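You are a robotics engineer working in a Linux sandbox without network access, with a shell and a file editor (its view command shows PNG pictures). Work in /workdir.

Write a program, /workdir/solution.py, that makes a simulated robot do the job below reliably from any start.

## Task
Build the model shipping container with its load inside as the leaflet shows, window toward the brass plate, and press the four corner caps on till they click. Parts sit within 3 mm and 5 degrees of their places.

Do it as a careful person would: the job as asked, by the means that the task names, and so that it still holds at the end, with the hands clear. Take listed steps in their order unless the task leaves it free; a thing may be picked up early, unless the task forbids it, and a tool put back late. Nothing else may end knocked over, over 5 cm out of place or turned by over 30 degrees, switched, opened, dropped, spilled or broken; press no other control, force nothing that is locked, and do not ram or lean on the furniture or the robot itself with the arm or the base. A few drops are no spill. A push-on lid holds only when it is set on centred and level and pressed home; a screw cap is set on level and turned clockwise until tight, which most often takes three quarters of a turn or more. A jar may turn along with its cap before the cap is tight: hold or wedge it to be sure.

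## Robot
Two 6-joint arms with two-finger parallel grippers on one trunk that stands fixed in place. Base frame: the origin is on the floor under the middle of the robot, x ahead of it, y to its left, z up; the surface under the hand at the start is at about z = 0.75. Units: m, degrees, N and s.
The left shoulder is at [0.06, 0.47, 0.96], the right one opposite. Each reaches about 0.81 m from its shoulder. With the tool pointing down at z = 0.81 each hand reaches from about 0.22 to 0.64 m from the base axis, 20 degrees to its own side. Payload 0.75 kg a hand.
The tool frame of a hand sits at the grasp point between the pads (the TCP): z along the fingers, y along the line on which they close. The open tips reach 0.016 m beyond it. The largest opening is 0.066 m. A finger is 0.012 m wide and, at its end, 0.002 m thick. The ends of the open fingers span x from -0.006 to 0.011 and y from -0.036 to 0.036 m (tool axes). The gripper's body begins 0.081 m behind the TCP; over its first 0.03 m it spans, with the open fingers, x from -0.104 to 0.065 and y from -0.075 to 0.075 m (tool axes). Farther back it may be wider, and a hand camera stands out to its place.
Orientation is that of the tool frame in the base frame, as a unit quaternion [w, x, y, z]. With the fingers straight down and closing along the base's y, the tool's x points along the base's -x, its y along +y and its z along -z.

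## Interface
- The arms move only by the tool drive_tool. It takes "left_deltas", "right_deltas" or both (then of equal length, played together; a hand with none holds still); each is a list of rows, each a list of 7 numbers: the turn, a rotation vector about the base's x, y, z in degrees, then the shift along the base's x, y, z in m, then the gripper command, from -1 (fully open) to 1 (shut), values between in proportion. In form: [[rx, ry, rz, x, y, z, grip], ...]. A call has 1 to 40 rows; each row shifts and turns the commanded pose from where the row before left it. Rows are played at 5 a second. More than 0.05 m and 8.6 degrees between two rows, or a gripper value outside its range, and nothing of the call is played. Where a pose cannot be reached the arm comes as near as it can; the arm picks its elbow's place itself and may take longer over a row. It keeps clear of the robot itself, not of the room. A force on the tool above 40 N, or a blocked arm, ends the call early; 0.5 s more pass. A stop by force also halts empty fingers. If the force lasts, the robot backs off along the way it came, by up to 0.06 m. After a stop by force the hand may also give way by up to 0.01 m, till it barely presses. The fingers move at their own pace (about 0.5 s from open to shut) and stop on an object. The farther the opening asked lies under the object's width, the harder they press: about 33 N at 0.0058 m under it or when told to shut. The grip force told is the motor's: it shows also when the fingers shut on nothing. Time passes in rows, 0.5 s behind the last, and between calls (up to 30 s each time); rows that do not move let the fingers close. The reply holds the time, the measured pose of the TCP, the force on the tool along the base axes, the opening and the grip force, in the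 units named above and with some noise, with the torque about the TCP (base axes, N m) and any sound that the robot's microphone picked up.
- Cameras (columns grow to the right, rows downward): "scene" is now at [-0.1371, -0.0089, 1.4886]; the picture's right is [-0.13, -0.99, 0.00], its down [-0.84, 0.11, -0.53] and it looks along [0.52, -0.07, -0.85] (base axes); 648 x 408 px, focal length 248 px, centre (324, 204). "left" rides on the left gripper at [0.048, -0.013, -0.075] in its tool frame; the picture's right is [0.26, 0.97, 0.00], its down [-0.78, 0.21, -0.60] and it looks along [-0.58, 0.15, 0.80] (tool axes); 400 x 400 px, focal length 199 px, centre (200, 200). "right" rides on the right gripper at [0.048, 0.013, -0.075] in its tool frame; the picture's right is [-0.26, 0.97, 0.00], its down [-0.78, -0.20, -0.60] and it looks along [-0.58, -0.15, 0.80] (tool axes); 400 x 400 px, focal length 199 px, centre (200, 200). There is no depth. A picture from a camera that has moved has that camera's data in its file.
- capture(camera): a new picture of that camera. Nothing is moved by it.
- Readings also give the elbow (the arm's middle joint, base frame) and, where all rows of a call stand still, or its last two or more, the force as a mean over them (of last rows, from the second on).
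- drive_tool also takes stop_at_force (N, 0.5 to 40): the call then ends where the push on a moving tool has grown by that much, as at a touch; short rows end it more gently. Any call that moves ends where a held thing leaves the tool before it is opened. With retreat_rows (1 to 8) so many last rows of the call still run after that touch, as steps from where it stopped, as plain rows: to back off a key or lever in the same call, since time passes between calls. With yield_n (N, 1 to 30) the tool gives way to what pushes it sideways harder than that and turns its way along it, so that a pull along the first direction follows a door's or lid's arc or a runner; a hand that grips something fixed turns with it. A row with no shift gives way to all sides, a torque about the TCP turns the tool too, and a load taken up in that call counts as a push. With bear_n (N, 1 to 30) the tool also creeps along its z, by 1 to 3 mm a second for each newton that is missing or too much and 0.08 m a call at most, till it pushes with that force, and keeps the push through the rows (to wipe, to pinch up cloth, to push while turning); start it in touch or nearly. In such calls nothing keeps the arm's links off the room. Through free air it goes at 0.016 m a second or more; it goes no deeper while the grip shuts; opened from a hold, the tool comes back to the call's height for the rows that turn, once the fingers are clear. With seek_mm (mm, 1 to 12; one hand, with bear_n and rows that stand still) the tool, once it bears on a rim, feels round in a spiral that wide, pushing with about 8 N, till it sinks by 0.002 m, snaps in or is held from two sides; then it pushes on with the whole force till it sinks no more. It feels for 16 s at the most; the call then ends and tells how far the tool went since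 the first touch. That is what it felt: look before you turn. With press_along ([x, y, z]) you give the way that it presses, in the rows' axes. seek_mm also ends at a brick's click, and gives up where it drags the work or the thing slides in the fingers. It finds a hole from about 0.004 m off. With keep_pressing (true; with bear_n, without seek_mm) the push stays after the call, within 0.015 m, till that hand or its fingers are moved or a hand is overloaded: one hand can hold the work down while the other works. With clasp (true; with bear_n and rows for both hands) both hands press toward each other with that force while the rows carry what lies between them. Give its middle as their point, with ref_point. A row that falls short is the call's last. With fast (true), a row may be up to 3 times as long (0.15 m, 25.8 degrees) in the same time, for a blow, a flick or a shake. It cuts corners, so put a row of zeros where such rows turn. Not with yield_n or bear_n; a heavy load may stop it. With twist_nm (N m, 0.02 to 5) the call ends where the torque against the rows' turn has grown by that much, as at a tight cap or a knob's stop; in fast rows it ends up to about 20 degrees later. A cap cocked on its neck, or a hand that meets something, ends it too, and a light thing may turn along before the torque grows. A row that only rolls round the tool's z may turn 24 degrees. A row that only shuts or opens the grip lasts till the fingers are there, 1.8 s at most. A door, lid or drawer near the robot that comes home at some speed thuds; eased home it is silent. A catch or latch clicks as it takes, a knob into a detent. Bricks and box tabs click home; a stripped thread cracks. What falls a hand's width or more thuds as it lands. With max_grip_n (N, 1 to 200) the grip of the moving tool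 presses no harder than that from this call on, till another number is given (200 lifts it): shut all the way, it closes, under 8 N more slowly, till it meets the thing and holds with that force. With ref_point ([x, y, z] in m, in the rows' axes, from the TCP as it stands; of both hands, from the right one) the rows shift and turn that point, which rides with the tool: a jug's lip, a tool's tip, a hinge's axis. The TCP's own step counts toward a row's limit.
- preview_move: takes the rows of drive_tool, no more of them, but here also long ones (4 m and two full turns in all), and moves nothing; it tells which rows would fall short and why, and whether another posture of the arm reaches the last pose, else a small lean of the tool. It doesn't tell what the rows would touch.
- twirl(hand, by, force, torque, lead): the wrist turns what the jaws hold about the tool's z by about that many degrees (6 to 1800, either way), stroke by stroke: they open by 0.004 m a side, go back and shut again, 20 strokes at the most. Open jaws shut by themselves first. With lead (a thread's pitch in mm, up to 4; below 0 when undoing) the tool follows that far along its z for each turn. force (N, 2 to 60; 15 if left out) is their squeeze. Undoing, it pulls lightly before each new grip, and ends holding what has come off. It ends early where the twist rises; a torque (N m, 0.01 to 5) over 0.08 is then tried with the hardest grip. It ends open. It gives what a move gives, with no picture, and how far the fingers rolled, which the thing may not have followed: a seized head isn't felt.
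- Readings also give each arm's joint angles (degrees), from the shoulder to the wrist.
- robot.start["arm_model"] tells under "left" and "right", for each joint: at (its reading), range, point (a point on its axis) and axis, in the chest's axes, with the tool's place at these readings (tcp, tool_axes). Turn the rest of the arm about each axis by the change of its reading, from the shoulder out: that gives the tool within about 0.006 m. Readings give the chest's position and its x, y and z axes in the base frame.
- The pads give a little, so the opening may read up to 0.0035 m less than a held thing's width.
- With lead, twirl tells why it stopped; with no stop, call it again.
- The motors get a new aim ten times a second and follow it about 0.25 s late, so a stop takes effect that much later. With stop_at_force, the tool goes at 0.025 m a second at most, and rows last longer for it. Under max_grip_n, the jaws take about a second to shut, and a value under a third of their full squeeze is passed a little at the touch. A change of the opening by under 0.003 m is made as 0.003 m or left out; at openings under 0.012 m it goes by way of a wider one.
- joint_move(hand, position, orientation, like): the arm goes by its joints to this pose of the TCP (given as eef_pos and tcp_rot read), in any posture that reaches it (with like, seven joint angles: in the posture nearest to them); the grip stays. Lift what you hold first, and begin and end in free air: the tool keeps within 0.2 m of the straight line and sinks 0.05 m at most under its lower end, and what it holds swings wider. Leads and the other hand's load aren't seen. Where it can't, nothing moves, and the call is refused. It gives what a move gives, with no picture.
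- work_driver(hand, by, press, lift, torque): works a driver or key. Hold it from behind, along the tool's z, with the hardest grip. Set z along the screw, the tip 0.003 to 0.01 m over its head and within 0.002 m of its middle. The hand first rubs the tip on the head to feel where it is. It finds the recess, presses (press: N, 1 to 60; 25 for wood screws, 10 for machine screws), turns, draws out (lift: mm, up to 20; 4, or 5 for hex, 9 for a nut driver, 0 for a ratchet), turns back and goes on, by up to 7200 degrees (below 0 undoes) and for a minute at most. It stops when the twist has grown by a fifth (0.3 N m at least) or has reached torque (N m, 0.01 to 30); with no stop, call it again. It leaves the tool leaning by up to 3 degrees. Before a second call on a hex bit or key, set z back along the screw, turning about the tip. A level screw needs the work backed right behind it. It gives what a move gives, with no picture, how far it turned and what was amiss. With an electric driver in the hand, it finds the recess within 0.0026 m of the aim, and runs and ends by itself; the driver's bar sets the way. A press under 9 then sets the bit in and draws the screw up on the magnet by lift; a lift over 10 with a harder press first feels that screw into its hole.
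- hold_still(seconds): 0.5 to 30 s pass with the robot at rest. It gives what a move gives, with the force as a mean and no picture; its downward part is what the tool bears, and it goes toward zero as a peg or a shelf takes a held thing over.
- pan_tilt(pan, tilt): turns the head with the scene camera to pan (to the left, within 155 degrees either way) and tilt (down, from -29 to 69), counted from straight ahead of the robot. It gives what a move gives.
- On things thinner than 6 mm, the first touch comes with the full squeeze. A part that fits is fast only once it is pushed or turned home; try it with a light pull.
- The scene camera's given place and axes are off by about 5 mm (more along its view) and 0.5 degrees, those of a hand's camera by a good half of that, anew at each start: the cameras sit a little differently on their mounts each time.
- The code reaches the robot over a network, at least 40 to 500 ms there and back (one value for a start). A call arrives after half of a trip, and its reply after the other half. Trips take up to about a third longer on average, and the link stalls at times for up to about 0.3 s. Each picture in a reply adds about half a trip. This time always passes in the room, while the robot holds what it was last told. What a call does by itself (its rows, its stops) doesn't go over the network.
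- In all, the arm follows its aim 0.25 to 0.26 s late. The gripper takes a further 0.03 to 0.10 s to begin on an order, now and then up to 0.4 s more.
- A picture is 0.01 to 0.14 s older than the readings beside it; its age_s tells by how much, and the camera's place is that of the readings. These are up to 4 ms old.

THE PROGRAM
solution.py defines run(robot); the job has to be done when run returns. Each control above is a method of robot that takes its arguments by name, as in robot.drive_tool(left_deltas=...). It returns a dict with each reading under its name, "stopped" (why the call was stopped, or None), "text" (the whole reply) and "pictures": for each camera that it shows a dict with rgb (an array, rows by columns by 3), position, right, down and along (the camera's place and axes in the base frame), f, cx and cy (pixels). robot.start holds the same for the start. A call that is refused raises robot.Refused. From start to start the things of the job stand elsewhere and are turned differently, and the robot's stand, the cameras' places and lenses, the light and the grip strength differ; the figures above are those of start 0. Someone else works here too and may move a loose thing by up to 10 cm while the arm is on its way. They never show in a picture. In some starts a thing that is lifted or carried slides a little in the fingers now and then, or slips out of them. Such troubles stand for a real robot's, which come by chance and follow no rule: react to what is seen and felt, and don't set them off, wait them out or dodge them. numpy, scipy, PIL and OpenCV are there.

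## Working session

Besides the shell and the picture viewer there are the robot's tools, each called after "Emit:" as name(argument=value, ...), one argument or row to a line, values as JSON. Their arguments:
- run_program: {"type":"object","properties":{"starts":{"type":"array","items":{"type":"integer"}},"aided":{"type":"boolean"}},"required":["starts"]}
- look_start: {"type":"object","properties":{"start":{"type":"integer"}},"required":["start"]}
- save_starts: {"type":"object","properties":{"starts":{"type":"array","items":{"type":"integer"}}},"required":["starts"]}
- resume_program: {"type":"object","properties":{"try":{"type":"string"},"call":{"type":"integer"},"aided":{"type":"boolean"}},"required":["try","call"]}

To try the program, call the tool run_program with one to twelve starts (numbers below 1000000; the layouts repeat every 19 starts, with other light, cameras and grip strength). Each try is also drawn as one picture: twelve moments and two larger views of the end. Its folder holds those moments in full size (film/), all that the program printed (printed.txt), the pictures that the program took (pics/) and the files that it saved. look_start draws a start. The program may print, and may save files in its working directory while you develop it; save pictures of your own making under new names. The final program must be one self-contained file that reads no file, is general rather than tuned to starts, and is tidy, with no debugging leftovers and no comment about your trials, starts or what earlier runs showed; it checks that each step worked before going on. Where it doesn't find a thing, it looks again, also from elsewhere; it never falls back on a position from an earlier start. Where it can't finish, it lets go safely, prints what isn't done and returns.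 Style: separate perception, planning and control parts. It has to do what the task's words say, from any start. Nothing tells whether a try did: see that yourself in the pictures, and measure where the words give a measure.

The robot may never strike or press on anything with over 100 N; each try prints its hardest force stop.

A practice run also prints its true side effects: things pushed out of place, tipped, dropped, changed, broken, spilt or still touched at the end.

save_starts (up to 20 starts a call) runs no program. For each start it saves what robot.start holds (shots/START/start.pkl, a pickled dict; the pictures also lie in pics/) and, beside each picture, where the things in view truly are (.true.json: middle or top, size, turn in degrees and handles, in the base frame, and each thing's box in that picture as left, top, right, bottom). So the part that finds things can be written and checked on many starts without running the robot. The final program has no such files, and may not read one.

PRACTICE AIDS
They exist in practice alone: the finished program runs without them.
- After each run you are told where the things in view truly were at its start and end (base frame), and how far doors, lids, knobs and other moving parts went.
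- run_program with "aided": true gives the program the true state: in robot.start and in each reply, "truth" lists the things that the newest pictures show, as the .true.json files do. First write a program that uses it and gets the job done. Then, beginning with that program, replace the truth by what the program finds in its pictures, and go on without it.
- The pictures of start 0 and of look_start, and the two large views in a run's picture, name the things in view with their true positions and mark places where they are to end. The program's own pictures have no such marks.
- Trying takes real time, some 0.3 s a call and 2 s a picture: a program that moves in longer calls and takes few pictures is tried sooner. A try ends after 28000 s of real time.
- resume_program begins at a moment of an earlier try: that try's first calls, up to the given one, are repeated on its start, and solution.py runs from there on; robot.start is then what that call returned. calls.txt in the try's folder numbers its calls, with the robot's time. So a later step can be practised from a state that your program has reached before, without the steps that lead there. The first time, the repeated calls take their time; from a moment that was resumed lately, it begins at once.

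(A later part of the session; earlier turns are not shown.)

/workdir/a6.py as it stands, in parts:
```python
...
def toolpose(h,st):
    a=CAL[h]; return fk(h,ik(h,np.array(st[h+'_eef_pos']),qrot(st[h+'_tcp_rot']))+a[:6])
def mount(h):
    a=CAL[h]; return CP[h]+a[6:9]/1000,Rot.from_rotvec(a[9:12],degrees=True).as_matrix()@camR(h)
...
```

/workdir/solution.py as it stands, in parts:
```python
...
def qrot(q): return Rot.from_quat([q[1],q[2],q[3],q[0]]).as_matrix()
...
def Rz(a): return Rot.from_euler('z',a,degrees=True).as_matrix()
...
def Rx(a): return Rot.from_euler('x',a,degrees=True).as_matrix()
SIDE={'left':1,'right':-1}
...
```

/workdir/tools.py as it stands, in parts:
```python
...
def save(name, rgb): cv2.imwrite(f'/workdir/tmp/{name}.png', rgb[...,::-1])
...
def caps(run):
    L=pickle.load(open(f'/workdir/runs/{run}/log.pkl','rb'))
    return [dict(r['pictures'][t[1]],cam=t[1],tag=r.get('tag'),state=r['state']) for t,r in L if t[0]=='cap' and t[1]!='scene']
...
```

View /workdir/tmp/a.png

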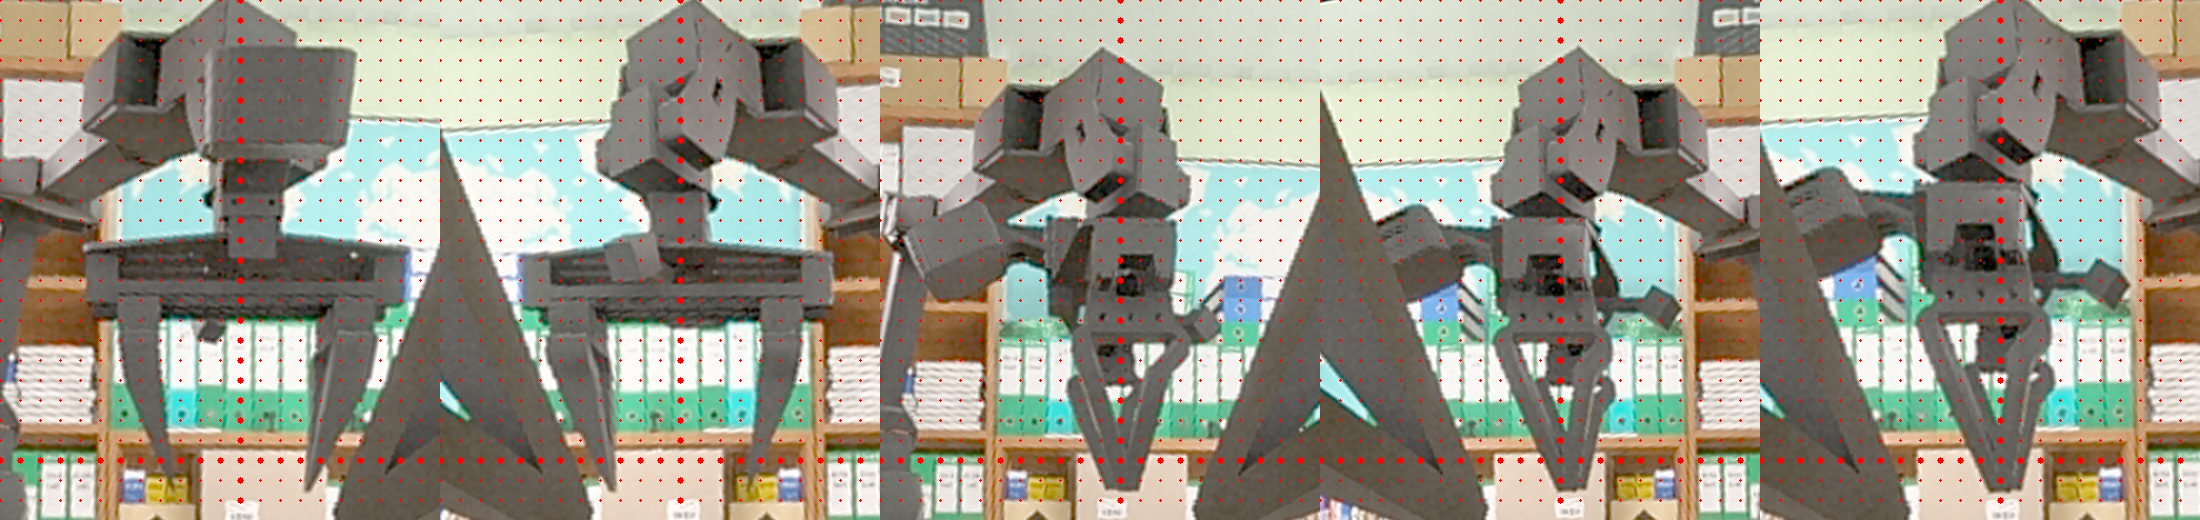

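View /workdir/tmp/b.png

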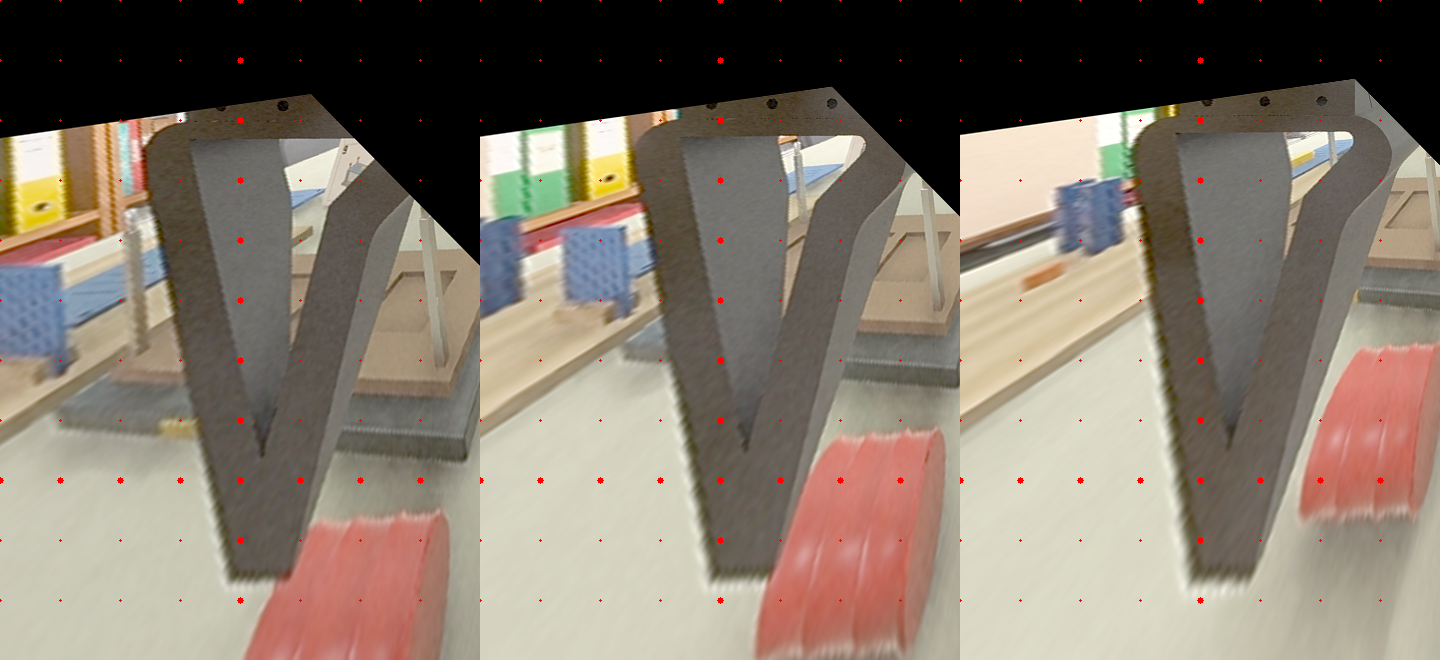

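```bash
cd /workdir
mkdir -p src; cat > src/00_head.py <<'E'
"""Builds the model shipping container of the leaflet with two arms.

The file has five parts: geometry (poses, the kit, the arms), perception (pictures, a filter that
calibrates the arms and follows every part, the search for parts), planning (free space, grasps,
paths, where to slide the plinth), control (moves, grips, insertions) and the job itself.
Lengths are in metres and angles in radians unless a name says otherwise.
"""
import itertools

import cv2
import numpy as np
from scipy.spatial import cKDTree
from scipy.spatial.transform import Rotation

MM = 1e-3
DEG = np.pi / 180
X, Y, Z = np.eye(3)


class Trouble(Exception):
    """A step did not work out."""


# ======================================================================================
# Geometry: poses
# ======================================================================================

def norm(v, axis=None):
    return np.linalg.norm(v, axis=axis)


def unit(v):
    return np.asarray(v, float) / max(norm(v), 1e-12)


def wrap(angle):
    return (angle + np.pi) % (2 * np.pi) - np.pi


def rot(vector):
    return cv2.Rodrigues(np.asarray(vector, float))[0]


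def rot_vector(matrix):
    return Rotation.from_matrix(matrix[:3, :3]).as_rotvec()


def pose(position=(0, 0, 0), matrix=None):
    result = np.eye(4)
    result[:3, 3] = position
    if matrix is not None:
        result[:3, :3] = matrix
    return result


def turn(vector):
    return pose(matrix=rot(vector))


def flat_pose(x, y, z, yaw):
    return pose((x, y, z), rot(Z * yaw))


def shifted(frame, shift):
    """The frame moved by a shift given in the base frame."""
    return pose(frame[:3, 3] + shift, frame[:3, :3])


def inverse(frame):
    return pose(-frame[:3, :3].T @ frame[:3, 3], frame[:3, :3].T)


def apply(frame, points):
    return points @ frame[:3, :3].T + frame[:3, 3]


def yaw_of(frame):
    return np.arctan2(frame[1, 0], frame[0, 0])


def tilt_of(frame):
    return np.arccos(np.clip(frame[2, 2], -1, 1))


def nudge(frame, twist):
    """The frame after a small turn and shift along its own axes."""
    return frame @ pose(twist[3:], rot(twist[:3]))


def twist_between(first, second):
    step = inverse(first) @ second
    return np.r_[rot_vector(step), step[:3, 3]]


def blend(first, second, share):
    return nudge(first, twist_between(first, second) * share)


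def adjoint(frame):
    """Maps a twist along the frame's own axes to one in the base frame."""
    x, y, z = frame[:3, 3]
    result = np.zeros((6, 6))
    result[:3, :3] = result[3:, 3:] = frame[:3, :3]
    result[3:, :3] = np.array([[0, -z, y], [z, 0, -x], [-y, x, 0]]) @ frame[:3, :3]
    return result


def turn_onto(source, target):
    """The shortest rotation that takes one direction to another."""
    axis = np.cross(source, target)
    return rot(unit(axis) * np.arctan2(norm(axis), np.dot(source, target)))
E
cat > src/10_shape.py <<'E'


# ======================================================================================
# Geometry: shapes
# ======================================================================================

def block(half_x, half_y, low, high, x=0, y=0, paint=1):
    """A box in millimetres. Paint 0 cuts it out of what came before."""
    return x - half_x, x + half_x, y - half_y, y + half_y, low, high, paint


class Shape:
    """A solid of boxes and upright cylinders, with points along the edges that a camera sees."""

    STEP = 1.5 * MM
    PIECE = 40 * MM

    def __init__(self, blocks=(), cylinders=(), rings=(), lines=()):
        self.cylinders = np.array(cylinders, float).reshape(-1, 5) * MM
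        self.boxes, segments = np.zeros((0, 2, 3)), []
        if len(blocks):
            grid, cells = self._cells(np.array(blocks, float))
            self.boxes = self._boxes(grid, cells) * MM
            segments = self._creases(grid, cells)
        chains = [self._line(*np.array(ends, float) * MM) for ends in segments + list(lines)]
        for x, y, radius, low, high in self.cylinders:
            chains += [self._ring(x, y, radius, low), self._ring(x, y, radius, high)]
        chains += [self._ring(*ring) for ring in np.array(rings, float).reshape(-1, 4) * MM]
        self.points = np.vstack([points for points, _ in chains])
        self.tangents = np.vstack([tangents for _, tangents in chains])
        self.order = np.concatenate([np.arange(len(points)) - len(points) // 2 for points, _ in chains])
        self.pieces, first = [], 0
        for points, tangents in chains:
            count = 4 if np.ptp(tangents, axis=0).max() > 0.5 else int(np.ceil(len(points) * self.STEP / self.PIECE))
            self.pieces += list(first + np.arange(len(points)) * count // len(points))
            first += count
        self.pieces = np.array(self.pieces)
        corners = np.vstack([self.points, self.boxes.reshape(-1, 3)])
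        self.low, self.high = corners.min(0), corners.max(0)
        self.middle, self.radius = (self.low + self.high) / 2, norm(self.high - self.low) / 2

    @staticmethod
    def _cells(blocks):
        grid = [np.unique(blocks[:, 2 * a:2 * a + 2].round(5)) for a in range(3)]
        cells = np.zeros([len(g) + 1 for g in grid], int)
        for row in blocks:
            spans = [np.searchsorted(grid[a], row[2 * a:2 * a + 2].round(5)) + 1 for a in range(3)]
            cells[tuple(slice(*span) for span in spans)] = row[6]
        return grid, cells

    @staticmethod
    def _boxes(grid, cells):
        left, boxes = cells > 0, []
        for low in np.argwhere(left):
            if left[tuple(low)]:
                high = low + 1
                for axis in (2, 1, 0):
                    step = np.eye(3, dtype=int)[axis]
                    while left[tuple(map(slice, low, high + step))].all():
                        high = high + step
                left[tuple(map(slice, low, high))] = False
                boxes.append([[grid[a][end[a] - 1] for a in range(3)] for end in (low, high)])
        return np.array(boxes)

    @staticmethod
    def _creases(grid, cells):
        """Outer edges, and the lines where two paints meet."""
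        segments = []
        for a, b, c in ((0, 1, 2), (1, 2, 0), (2, 0, 1)):
            view = cells.transpose(b, c, a)
            for i, j in np.ndindex(len(grid[b]), len(grid[c])):
                around = view[i:i + 2, j:j + 2].reshape(4, -1)
                mixed = np.where(around > 0, around, 99).min(0) < around.max(0)
                filled = (around > 0).sum(0)
                steps = np.diff(((filled == 1) | (mixed & (filled < 4))).astype(int))
                for start, end in zip(np.flatnonzero(steps > 0), np.flatnonzero(steps < 0)):
                    ends = np.zeros((2, 3))
                    ends[:, a], ends[:, b], ends[:, c] = grid[a][[start, end]], grid[b][i], grid[c][j]
                    segments.append(ends)
        return segments

    def _line(self, start, end):
        count = max(1, int(norm(end - start) / self.STEP))
        shares = (np.arange(count)[:, None] + 0.5) / count
        return start + shares * (end - start), np.tile(unit(end - start), (count, 1))

    def _ring(self, x, y, radius, z):
        angles = np.linspace(0, 2 * np.pi, max(12, int(2 * np.pi * radius / self.STEP)), endpoint=False)
        cos, sin, zero = np.cos(angles), np.sin(angles), 0 * angles
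        return np.c_[x + radius * cos, y + radius * sin, z + zero], np.c_[-sin, cos, zero]

    def edges(self, eye, stride):
        """Edge points, their directions and piece numbers, with the cylinders' outlines from the eye."""
        keep = self.order % stride == 0
        parts = [(self.points[keep], self.tangents[keep], self.pieces[keep])]
        piece = self.pieces[-1] + 1
        for x, y, radius, low, high in self.cylinders:
            away = np.hypot(eye[0] - x, eye[1] - y)
            if away > 1.2 * radius:
                for sign in (-1, 1):
                    angle = np.arctan2(eye[1] - y, eye[0] - x) + sign * np.arccos(radius / away)
                    foot = np.array([x + radius * np.cos(angle), y + radius * np.sin(angle), 0])
                    points, tangents = [v[stride // 2::stride] for v in self._line(foot + Z * low, foot + Z * high)]
                    parts.append((points, tangents, np.full(len(points), piece)))
                    piece += 1
        return [np.concatenate(column) for column in zip(*parts)]

    def hides(self, eye, points, margin=0.0):
        """Whether the solid, grown by the margin, lies between the eye and each point."""
        rays = points - eye
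        rays[np.abs(rays) < 1e-12] = 1e-12
        least = 0.05 * MM / norm(rays, 1)[:, None]
        hidden = np.zeros(len(points), bool)
        if len(self.boxes):
            enter, leave = 0.0, 1.0
            for a in range(3):
                first = (self.boxes[:, 0, a] - margin - eye[a]) / rays[:, a:a + 1]
                second = (self.boxes[:, 1, a] + margin - eye[a]) / rays[:, a:a + 1]
                enter = np.maximum(enter, np.minimum(first, second))
                leave = np.minimum(leave, np.maximum(first, second))
            hidden |= (leave - enter > least).any(1)
        for x, y, radius, low, high in self.cylinders:
            start = eye[:2] - (x, y)
            a, b = (rays[:, :2] ** 2).sum(1), rays[:, :2] @ start
            root = np.sqrt(np.maximum(b * b - a * (start @ start - (radius + margin - 0.02 * MM) ** 2), 0))
            first, second = (low - margin - eye[2]) / rays[:, 2], (high + margin - eye[2]) / rays[:, 2]
            enter = np.maximum(np.maximum((-b - root) / a, np.minimum(first, second)), 0)
            leave = np.minimum(np.minimum((-b + root) / a, np.maximum(first, second)), 1)
            hidden |= leave - enter > least[:, 0]
        return hidden

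    def distance(self, points):
        """How far each point is from the solid; below zero inside."""
        result = np.full(len(points), np.inf)
        if len(self.boxes):
            out = np.maximum(self.boxes[:, 0] - points[:, None], points[:, None] - self.boxes[:, 1])
            result = (norm(np.maximum(out, 0), 2) + np.minimum(out.max(2), 0)).min(1)
        for x, y, radius, low, high in self.cylinders:
            side = np.hypot(points[:, 0] - x, points[:, 1] - y) - radius
            end = np.maximum(low - points[:, 2], points[:, 2] - high)
            inside = np.minimum(np.maximum(side, end), 0)
            result = np.minimum(result, np.hypot(np.maximum(side, 0), np.maximum(end, 0)) + inside)
        return result
E
cat > a7.py <<'E'
from a6 import *
C=caps('005_start13')
for h in SIDE:
    A=[]
    for c in C:
        if c['cam']!=h: continue
        st=c['state']; Rt=qrot(st[h+'_tcp_rot']); M=Rt.T@np.array([c['right'],c['down'],c['along']]).T
        A.append(np.r_[Rt.T@(c['position']-np.array(st[h+'_eef_pos']))*1000,Rot.from_matrix(M).as_rotvec(degrees=True)])
    print(h,np.round(np.mean(A,0),3),np.round(np.std(A,0),3))
def plane(c,z,x0,x1,y0,y1,k,T=np.eye(4)):
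    h=c['cam']; pt,Rt=toolpose(h,c['state']); m,Rm=mount(h); pc=pt+Rt@m; Rc=Rt@Rm
    x,y=np.meshgrid(np.arange(x0,x1,1/k),np.arange(y0,y1,1/k)); P=np.stack([x,y,z+0*x],-1)/1000@T[:3,:3].T+T[:3,3]
    X=(P-pc)@Rc; m=(199*X[...,:2]/np.maximum(X[...,2:],1e-4)+199.4).astype(np.float32)
    im=cv2.remap(gam(c['rgb'],.6),m[...,0],m[...,1],cv2.INTER_CUBIC)
    for t in range(x0,x1,10):
        for w in range(y0,y1,10):
            if k>2 or (t%50==0 and w%50==0): cv2.circle(im,(int((t-x0)*k),int((w-y0)*k)),3 if t==0 or w==0 else 1,(255,0,255),-1)
    return im
def TT(p,R): T=np.eye(4); T[:3,:3]=R; T[:3,3]=p; return T
if __name__=='__main__':
    a=[plane(C[i],12,-200,200,-200,200,1.25,TT([.5,-.35,.75],np.eye(3))) for i in (3,6,30,34)]
    b=[plane(C[i],12,-200,200,-200,200,1.25,TT([.5,.25,.75],np.eye(3))) for i in (82,96,97,98)]
    save('a',grid(a+b,4))
    T=TT([.611,.233,.762],Rz(-1))
    ims=[plane(C[82],z,-130,130,-60,60,3,T) for z in (4,20)]
    ims+=[plane(C[36],-2,-130,130,-10,110,3,TT([.5095,-.275,.754],Rz(-90)@Rx(90))),plane(C[40],2,-130,130,-10,110,3,TT([.5595,-.35,.754],Rz(-90)@Rx(90)))]
    ims+=[plane(C[41],2,-130,130,-10,110,3,TT([.5595,-.35,.754],Rz(-90)@Rx(90))),plane(C[84],2,-130,130,-10,110,3,TT([.4575,.156,.754],Rz(-93)@Rx(90)))]
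    save('b',grid(ims,2))
E
python3 a7.py
```

```text
left [ 48.213 -12.667 -73.873 -31.163 -23.958  72.394] [0.502 0.552 0.214 0.05  0.058 0.056]
right [ 48.286  12.778 -74.043 -25.688 -33.37  100.77 ] [0.36  0.392 0.3   0.053 0.071 0.064]
```

View /workdir/tmp/a.png

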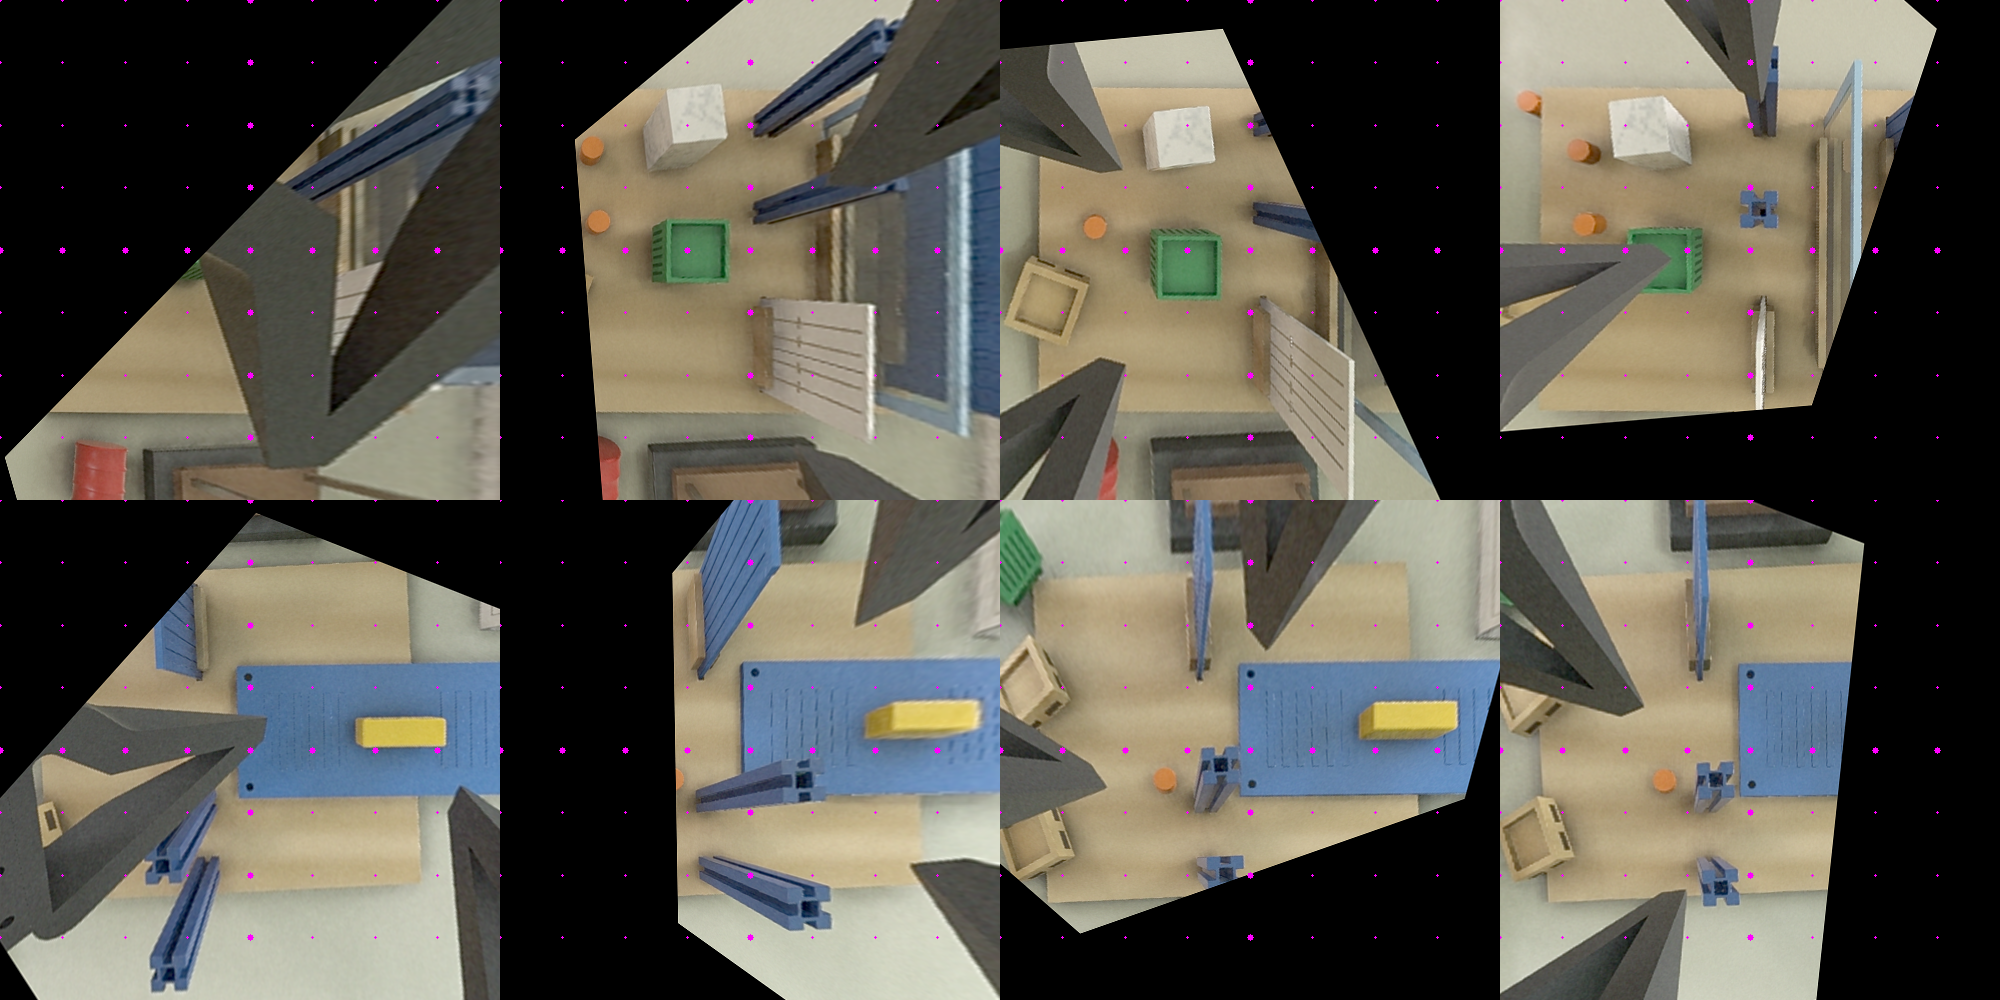

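View /workdir/tmp/b.png

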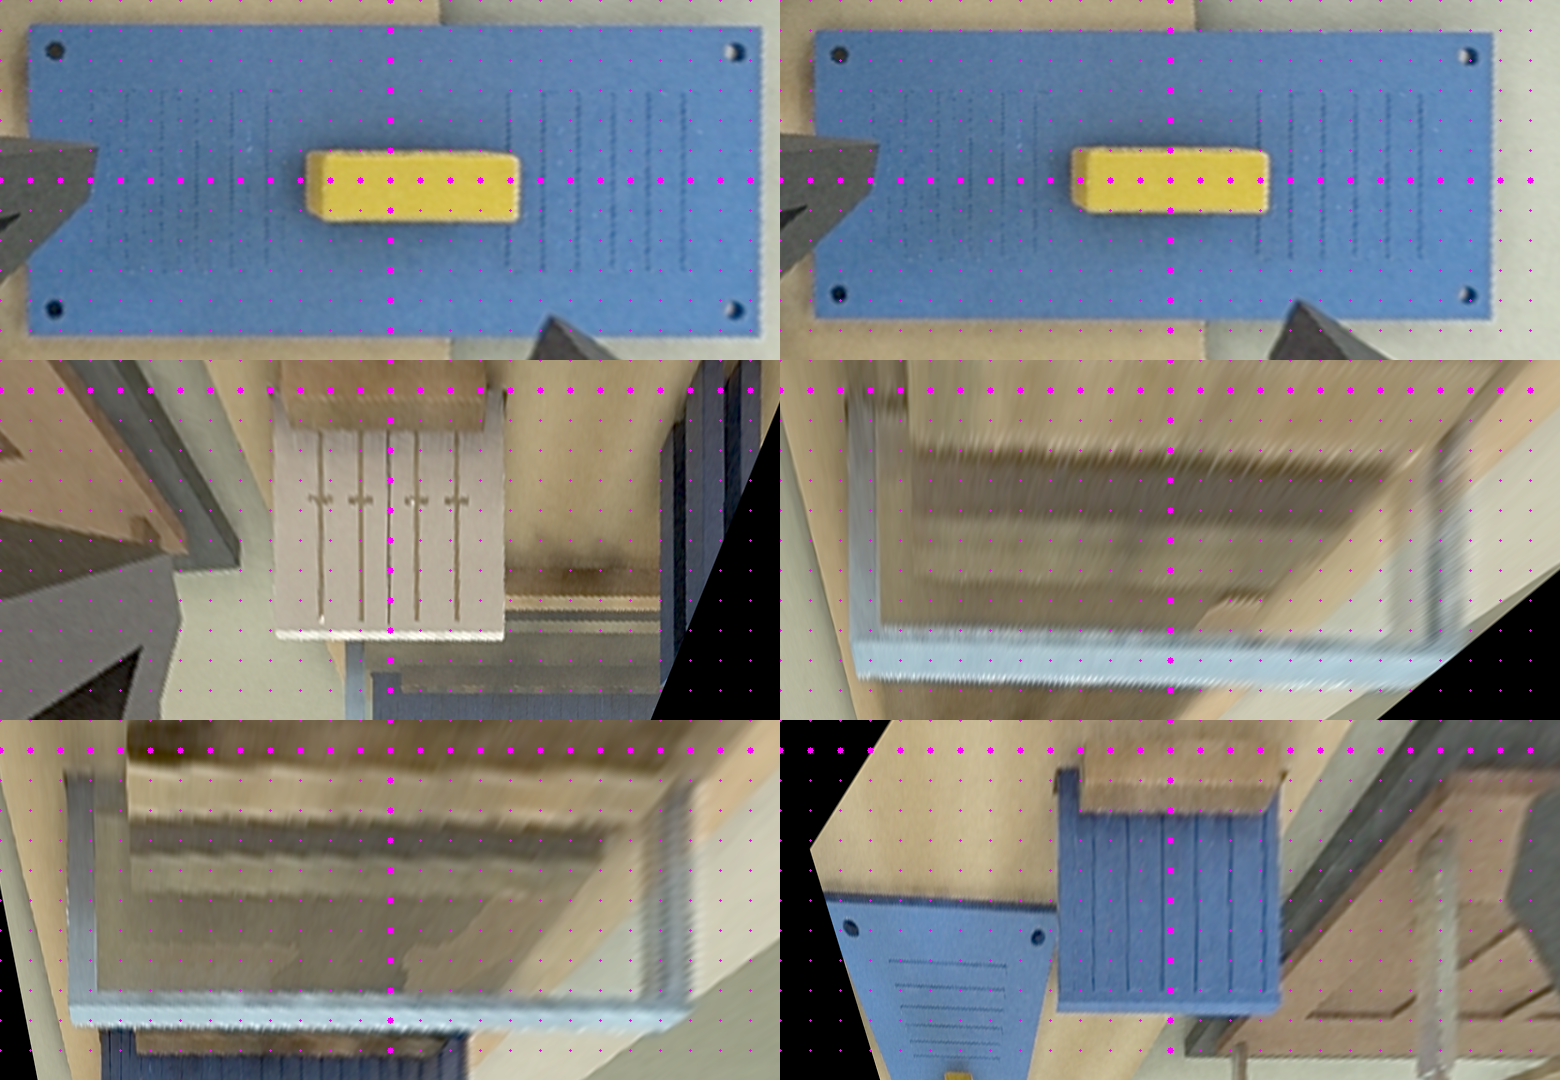

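```bash
cd /workdir && ls -la . src tmp | head -120 && cat src/00_head.py src/10_shape.py
```

```text
.:
total 92
drwxr-xr-x  8 agent agent 4096 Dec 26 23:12 .
drwxr-xr-x 22 root  root  4096 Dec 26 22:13 ..
-rw-r--r--  1 agent agent  585 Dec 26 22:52 a1.py
-rw-r--r--  1 agent agent 2007 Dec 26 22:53 a2.py
-rw-r--r--  1 agent agent  515 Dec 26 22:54 a3.py
-rw-r--r--  1 agent agent 2155 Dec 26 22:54 a4.py
-rw-r--r--  1 agent agent  562 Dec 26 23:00 a5.py
-rw-r--r--  1 agent agent 1733 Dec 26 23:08 a6.py
-rw-r--r--  1 agent agent 1730 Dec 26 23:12 a7.py
-rw-r--r--  1 agent agent 4448 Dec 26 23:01 explib.py
-rw-r--r--  1 agent agent 6542 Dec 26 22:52 fit0.py
drwxr-xr-x  2 agent agent 4096 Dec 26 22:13 pics
drwxr-xr-x  9 agent agent 4096 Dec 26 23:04 runs
drwxr-xr-x 21 agent agent 4096 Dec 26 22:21 shots
-rw-r--r--  1 agent agent 6212 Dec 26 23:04 solution.py
drwxr-xr-x  2 agent agent 4096 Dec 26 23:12 src
drwxr-xr-x  3 agent agent 4096 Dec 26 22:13 start0
drwxr-xr-x  2 agent agent 4096 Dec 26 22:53 tmp
-rw-r--r--  1 agent agent 1185 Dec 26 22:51 tools.py

src:
total 20
drwxr-xr-x 2 agent agent 4096 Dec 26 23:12 .
drwxr-xr-x 8 agent agent 4096 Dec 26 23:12 ..
-rw-r--r-- 1 agent agent 2872 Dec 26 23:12 00_head.py
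-rw-r--r-- 1 agent agent 7592 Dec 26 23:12 10_shape.py

tmp:
total 25828
drwxr-xr-x 2 agent agent    4096 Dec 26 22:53 .
drwxr-xr-x 8 agent agent    4096 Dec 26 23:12 ..
-rw-r--r-- 1 agent agent 1920823 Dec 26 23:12 a.png
-rw-r--r-- 1 agent agent   22768 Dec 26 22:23 all.txt
-rw-r--r-- 1 agent agent 1864503 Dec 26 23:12 b.png
-rw-r--r-- 1 agent agent 5109737 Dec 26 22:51 c.png
-rw-r--r-- 1 agent agent 2926829 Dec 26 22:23 m0.png
-rw-r--r-- 1 agent agent 2862998 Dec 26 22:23 m1.png
-rw-r--r-- 1 agent agent 2898484 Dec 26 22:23 m2.png
-rw-r--r-- 1 agent agent 2903982 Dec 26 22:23 m3.png
-rw-r--r-- 1 agent agent 2088547 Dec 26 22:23 m4.png
-rw-r--r-- 1 agent agent  259772 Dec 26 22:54 poses.pkl
-rw-r--r-- 1 agent agent 1237375 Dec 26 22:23 s13.png
-rw-r--r-- 1 agent agent 1119919 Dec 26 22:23 s15.png
-rw-r--r-- 1 agent agent 1203974 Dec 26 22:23 s16.png
"""Builds the model shipping container of the leaflet with two arms.

The file has five parts: geometry (poses, the kit, the arms), perception (pictures, a filter that
calibrates the arms and follows every part, the search for parts), planning (free space, grasps,
paths, where to slide the plinth), control (moves, grips, insertions) and the job itself.
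Lengths are in metres and angles in radians unless a name says otherwise.
"""
import itertools

import cv2
import numpy as np
from scipy.spatial import cKDTree
from scipy.spatial.transform import Rotation

MM = 1e-3
DEG = np.pi / 180
X, Y, Z = np.eye(3)


class Trouble(Exception):
    """A step did not work out."""


# ======================================================================================
# Geometry: poses
# ======================================================================================

def norm(v, axis=None):
    return np.linalg.norm(v, axis=axis)


def unit(v):
    return np.asarray(v, float) / max(norm(v), 1e-12)


def wrap(angle):
    return (angle + np.pi) % (2 * np.pi) - np.pi


def rot(vector):
    return cv2.Rodrigues(np.asarray(vector, float))[0]


def rot_vector(matrix):
    return Rotation.from_matrix(matrix[:3, :3]).as_rotvec()


def pose(position=(0, 0, 0), matrix=None):
    result = np.eye(4)
    result[:3, 3] = position
    if matrix is not None:
        result[:3, :3] = matrix
    return result


def turn(vector):
    return pose(matrix=rot(vector))


def flat_pose(x, y, z, yaw):
    return pose((x, y, z), rot(Z * yaw))


def shifted(frame, shift):
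    """The frame moved by a shift given in the base frame."""
    return pose(frame[:3, 3] + shift, frame[:3, :3])


def inverse(frame):
    return pose(-frame[:3, :3].T @ frame[:3, 3], frame[:3, :3].T)


def apply(frame, points):
    return points @ frame[:3, :3].T + frame[:3, 3]


def yaw_of(frame):
    return np.arctan2(frame[1, 0], frame[0, 0])


def tilt_of(frame):
    return np.arccos(np.clip(frame[2, 2], -1, 1))


def nudge(frame, twist):
    """The frame after a small turn and shift along its own axes."""
    return frame @ pose(twist[3:], rot(twist[:3]))


def twist_between(first, second):
    step = inverse(first) @ second
    return np.r_[rot_vector(step), step[:3, 3]]


def blend(first, second, share):
    return nudge(first, twist_between(first, second) * share)


def adjoint(frame):
    """Maps a twist along the frame's own axes to one in the base frame."""
    x, y, z = frame[:3, 3]
    result = np.zeros((6, 6))
    result[:3, :3] = result[3:, 3:] = frame[:3, :3]
    result[3:, :3] = np.array([[0, -z, y], [z, 0, -x], [-y, x, 0]]) @ frame[:3, :3]
    return result


def turn_onto(source, target):
    """The shortest rotation that takes one direction to another."""
    axis = np.cross(source, target)
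    return rot(unit(axis) * np.arctan2(norm(axis), np.dot(source, target)))


# ======================================================================================
# Geometry: shapes
# ======================================================================================

def block(half_x, half_y, low, high, x=0, y=0, paint=1):
    """A box in millimetres. Paint 0 cuts it out of what came before."""
    return x - half_x, x + half_x, y - half_y, y + half_y, low, high, paint


class Shape:
    """A solid of boxes and upright cylinders, with points along the edges that a camera sees."""

    STEP = 1.5 * MM
    PIECE = 40 * MM

    def __init__(self, blocks=(), cylinders=(), rings=(), lines=()):
        self.cylinders = np.array(cylinders, float).reshape(-1, 5) * MM
        self.boxes, segments = np.zeros((0, 2, 3)), []
        if len(blocks):
            grid, cells = self._cells(np.array(blocks, float))
            self.boxes = self._boxes(grid, cells) * MM
            segments = self._creases(grid, cells)
        chains = [self._line(*np.array(ends, float) * MM) for ends in segments + list(lines)]
        for x, y, radius, low, high in self.cylinders:
            chains += [self._ring(x, y, radius, low), self._ring(x, y, radius, high)]
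        chains += [self._ring(*ring) for ring in np.array(rings, float).reshape(-1, 4) * MM]
        self.points = np.vstack([points for points, _ in chains])
        self.tangents = np.vstack([tangents for _, tangents in chains])
        self.order = np.concatenate([np.arange(len(points)) - len(points) // 2 for points, _ in chains])
        self.pieces, first = [], 0
        for points, tangents in chains:
            count = 4 if np.ptp(tangents, axis=0).max() > 0.5 else int(np.ceil(len(points) * self.STEP / self.PIECE))
            self.pieces += list(first + np.arange(len(points)) * count // len(points))
            first += count
        self.pieces = np.array(self.pieces)
        corners = np.vstack([self.points, self.boxes.reshape(-1, 3)])
        self.low, self.high = corners.min(0), corners.max(0)
        self.middle, self.radius = (self.low + self.high) / 2, norm(self.high - self.low) / 2

    @staticmethod
    def _cells(blocks):
        grid = [np.unique(blocks[:, 2 * a:2 * a + 2].round(5)) for a in range(3)]
        cells = np.zeros([len(g) + 1 for g in grid], int)
        for row in blocks:
            spans = [np.searchsorted(grid[a], row[2 * a:2 * a + 2].round(5)) + 1 for a in range(3)]
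            cells[tuple(slice(*span) for span in spans)] = row[6]
        return grid, cells

    @staticmethod
    def _boxes(grid, cells):
        left, boxes = cells > 0, []
        for low in np.argwhere(left):
            if left[tuple(low)]:
                high = low + 1
                for axis in (2, 1, 0):
                    step = np.eye(3, dtype=int)[axis]
                    while left[tuple(map(slice, low, high + step))].all():
                        high = high + step
                left[tuple(map(slice, low, high))] = False
                boxes.append([[grid[a][end[a] - 1] for a in range(3)] for end in (low, high)])
        return np.array(boxes)

    @staticmethod
    def _creases(grid, cells):
        """Outer edges, and the lines where two paints meet."""
        segments = []
        for a, b, c in ((0, 1, 2), (1, 2, 0), (2, 0, 1)):
            view = cells.transpose(b, c, a)
            for i, j in np.ndindex(len(grid[b]), len(grid[c])):
                around = view[i:i + 2, j:j + 2].reshape(4, -1)
                mixed = np.where(around > 0, around, 99).min(0) < around.max(0)
                filled = (around > 0).sum(0)
                steps = np.diff(((filled == 1) | (mixed & (filled < 4))).astype(int))
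                for start, end in zip(np.flatnonzero(steps > 0), np.flatnonzero(steps < 0)):
                    ends = np.zeros((2, 3))
                    ends[:, a], ends[:, b], ends[:, c] = grid[a][[start, end]], grid[b][i], grid[c][j]
                    segments.append(ends)
        return segments

    def _line(self, start, end):
        count = max(1, int(norm(end - start) / self.STEP))
        shares = (np.arange(count)[:, None] + 0.5) / count
        return start + shares * (end - start), np.tile(unit(end - start), (count, 1))

    def _ring(self, x, y, radius, z):
        angles = np.linspace(0, 2 * np.pi, max(12, int(2 * np.pi * radius / self.STEP)), endpoint=False)
        cos, sin, zero = np.cos(angles), np.sin(angles), 0 * angles
        return np.c_[x + radius * cos, y + radius * sin, z + zero], np.c_[-sin, cos, zero]

    def edges(self, eye, stride):
        """Edge points, their directions and piece numbers, with the cylinders' outlines from the eye."""
        keep = self.order % stride == 0
        parts = [(self.points[keep], self.tangents[keep], self.pieces[keep])]
        piece = self.pieces[-1] + 1
        for x, y, radius, low, high in self.cylinders:
            away = np.hypot(eye[0] - x, eye[1] - y)
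            if away > 1.2 * radius:
                for sign in (-1, 1):
                    angle = np.arctan2(eye[1] - y, eye[0] - x) + sign * np.arccos(radius / away)
                    foot = np.array([x + radius * np.cos(angle), y + radius * np.sin(angle), 0])
                    points, tangents = [v[stride // 2::stride] for v in self._line(foot + Z * low, foot + Z * high)]
                    parts.append((points, tangents, np.full(len(points), piece)))
                    piece += 1
        return [np.concatenate(column) for column in zip(*parts)]

    def hides(self, eye, points, margin=0.0):
        """Whether the solid, grown by the margin, lies between the eye and each point."""
        rays = points - eye
        rays[np.abs(rays) < 1e-12] = 1e-12
        least = 0.05 * MM / norm(rays, 1)[:, None]
        hidden = np.zeros(len(points), bool)
        if len(self.boxes):
            enter, leave = 0.0, 1.0
            for a in range(3):
                first = (self.boxes[:, 0, a] - margin - eye[a]) / rays[:, a:a + 1]
                second = (self.boxes[:, 1, a] + margin - eye[a]) / rays[:, a:a + 1]
                enter = np.maximum(enter, np.minimum(first, second))
                leave = np.minimum(leave, np.maximum(first, second))
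            hidden |= (leave - enter > least).any(1)
        for x, y, radius, low, high in self.cylinders:
            start = eye[:2] - (x, y)
            a, b = (rays[:, :2] ** 2).sum(1), rays[:, :2] @ start
            root = np.sqrt(np.maximum(b * b - a * (start @ start - (radius + margin - 0.02 * MM) ** 2), 0))
            first, second = (low - margin - eye[2]) / rays[:, 2], (high + margin - eye[2]) / rays[:, 2]
            enter = np.maximum(np.maximum((-b - root) / a, np.minimum(first, second)), 0)
            leave = np.minimum(np.minimum((-b + root) / a, np.maximum(first, second)), 1)
            hidden |= leave - enter > least[:, 0]
        return hidden

    def distance(self, points):
        """How far each point is from the solid; below zero inside."""
        result = np.full(len(points), np.inf)
        if len(self.boxes):
            out = np.maximum(self.boxes[:, 0] - points[:, None], points[:, None] - self.boxes[:, 1])
            result = (norm(np.maximum(out, 0), 2) + np.minimum(out.max(2), 0)).min(1)
        for x, y, radius, low, high in self.cylinders:
            side = np.hypot(points[:, 0] - x, points[:, 1] - y) - radius
            end = np.maximum(low - points[:, 2], points[:, 2] - high)
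            inside = np.minimum(np.maximum(side, end), 0)
            result = np.minimum(result, np.hypot(np.maximum(side, 0), np.maximum(end, 0)) + inside)
        return result
```

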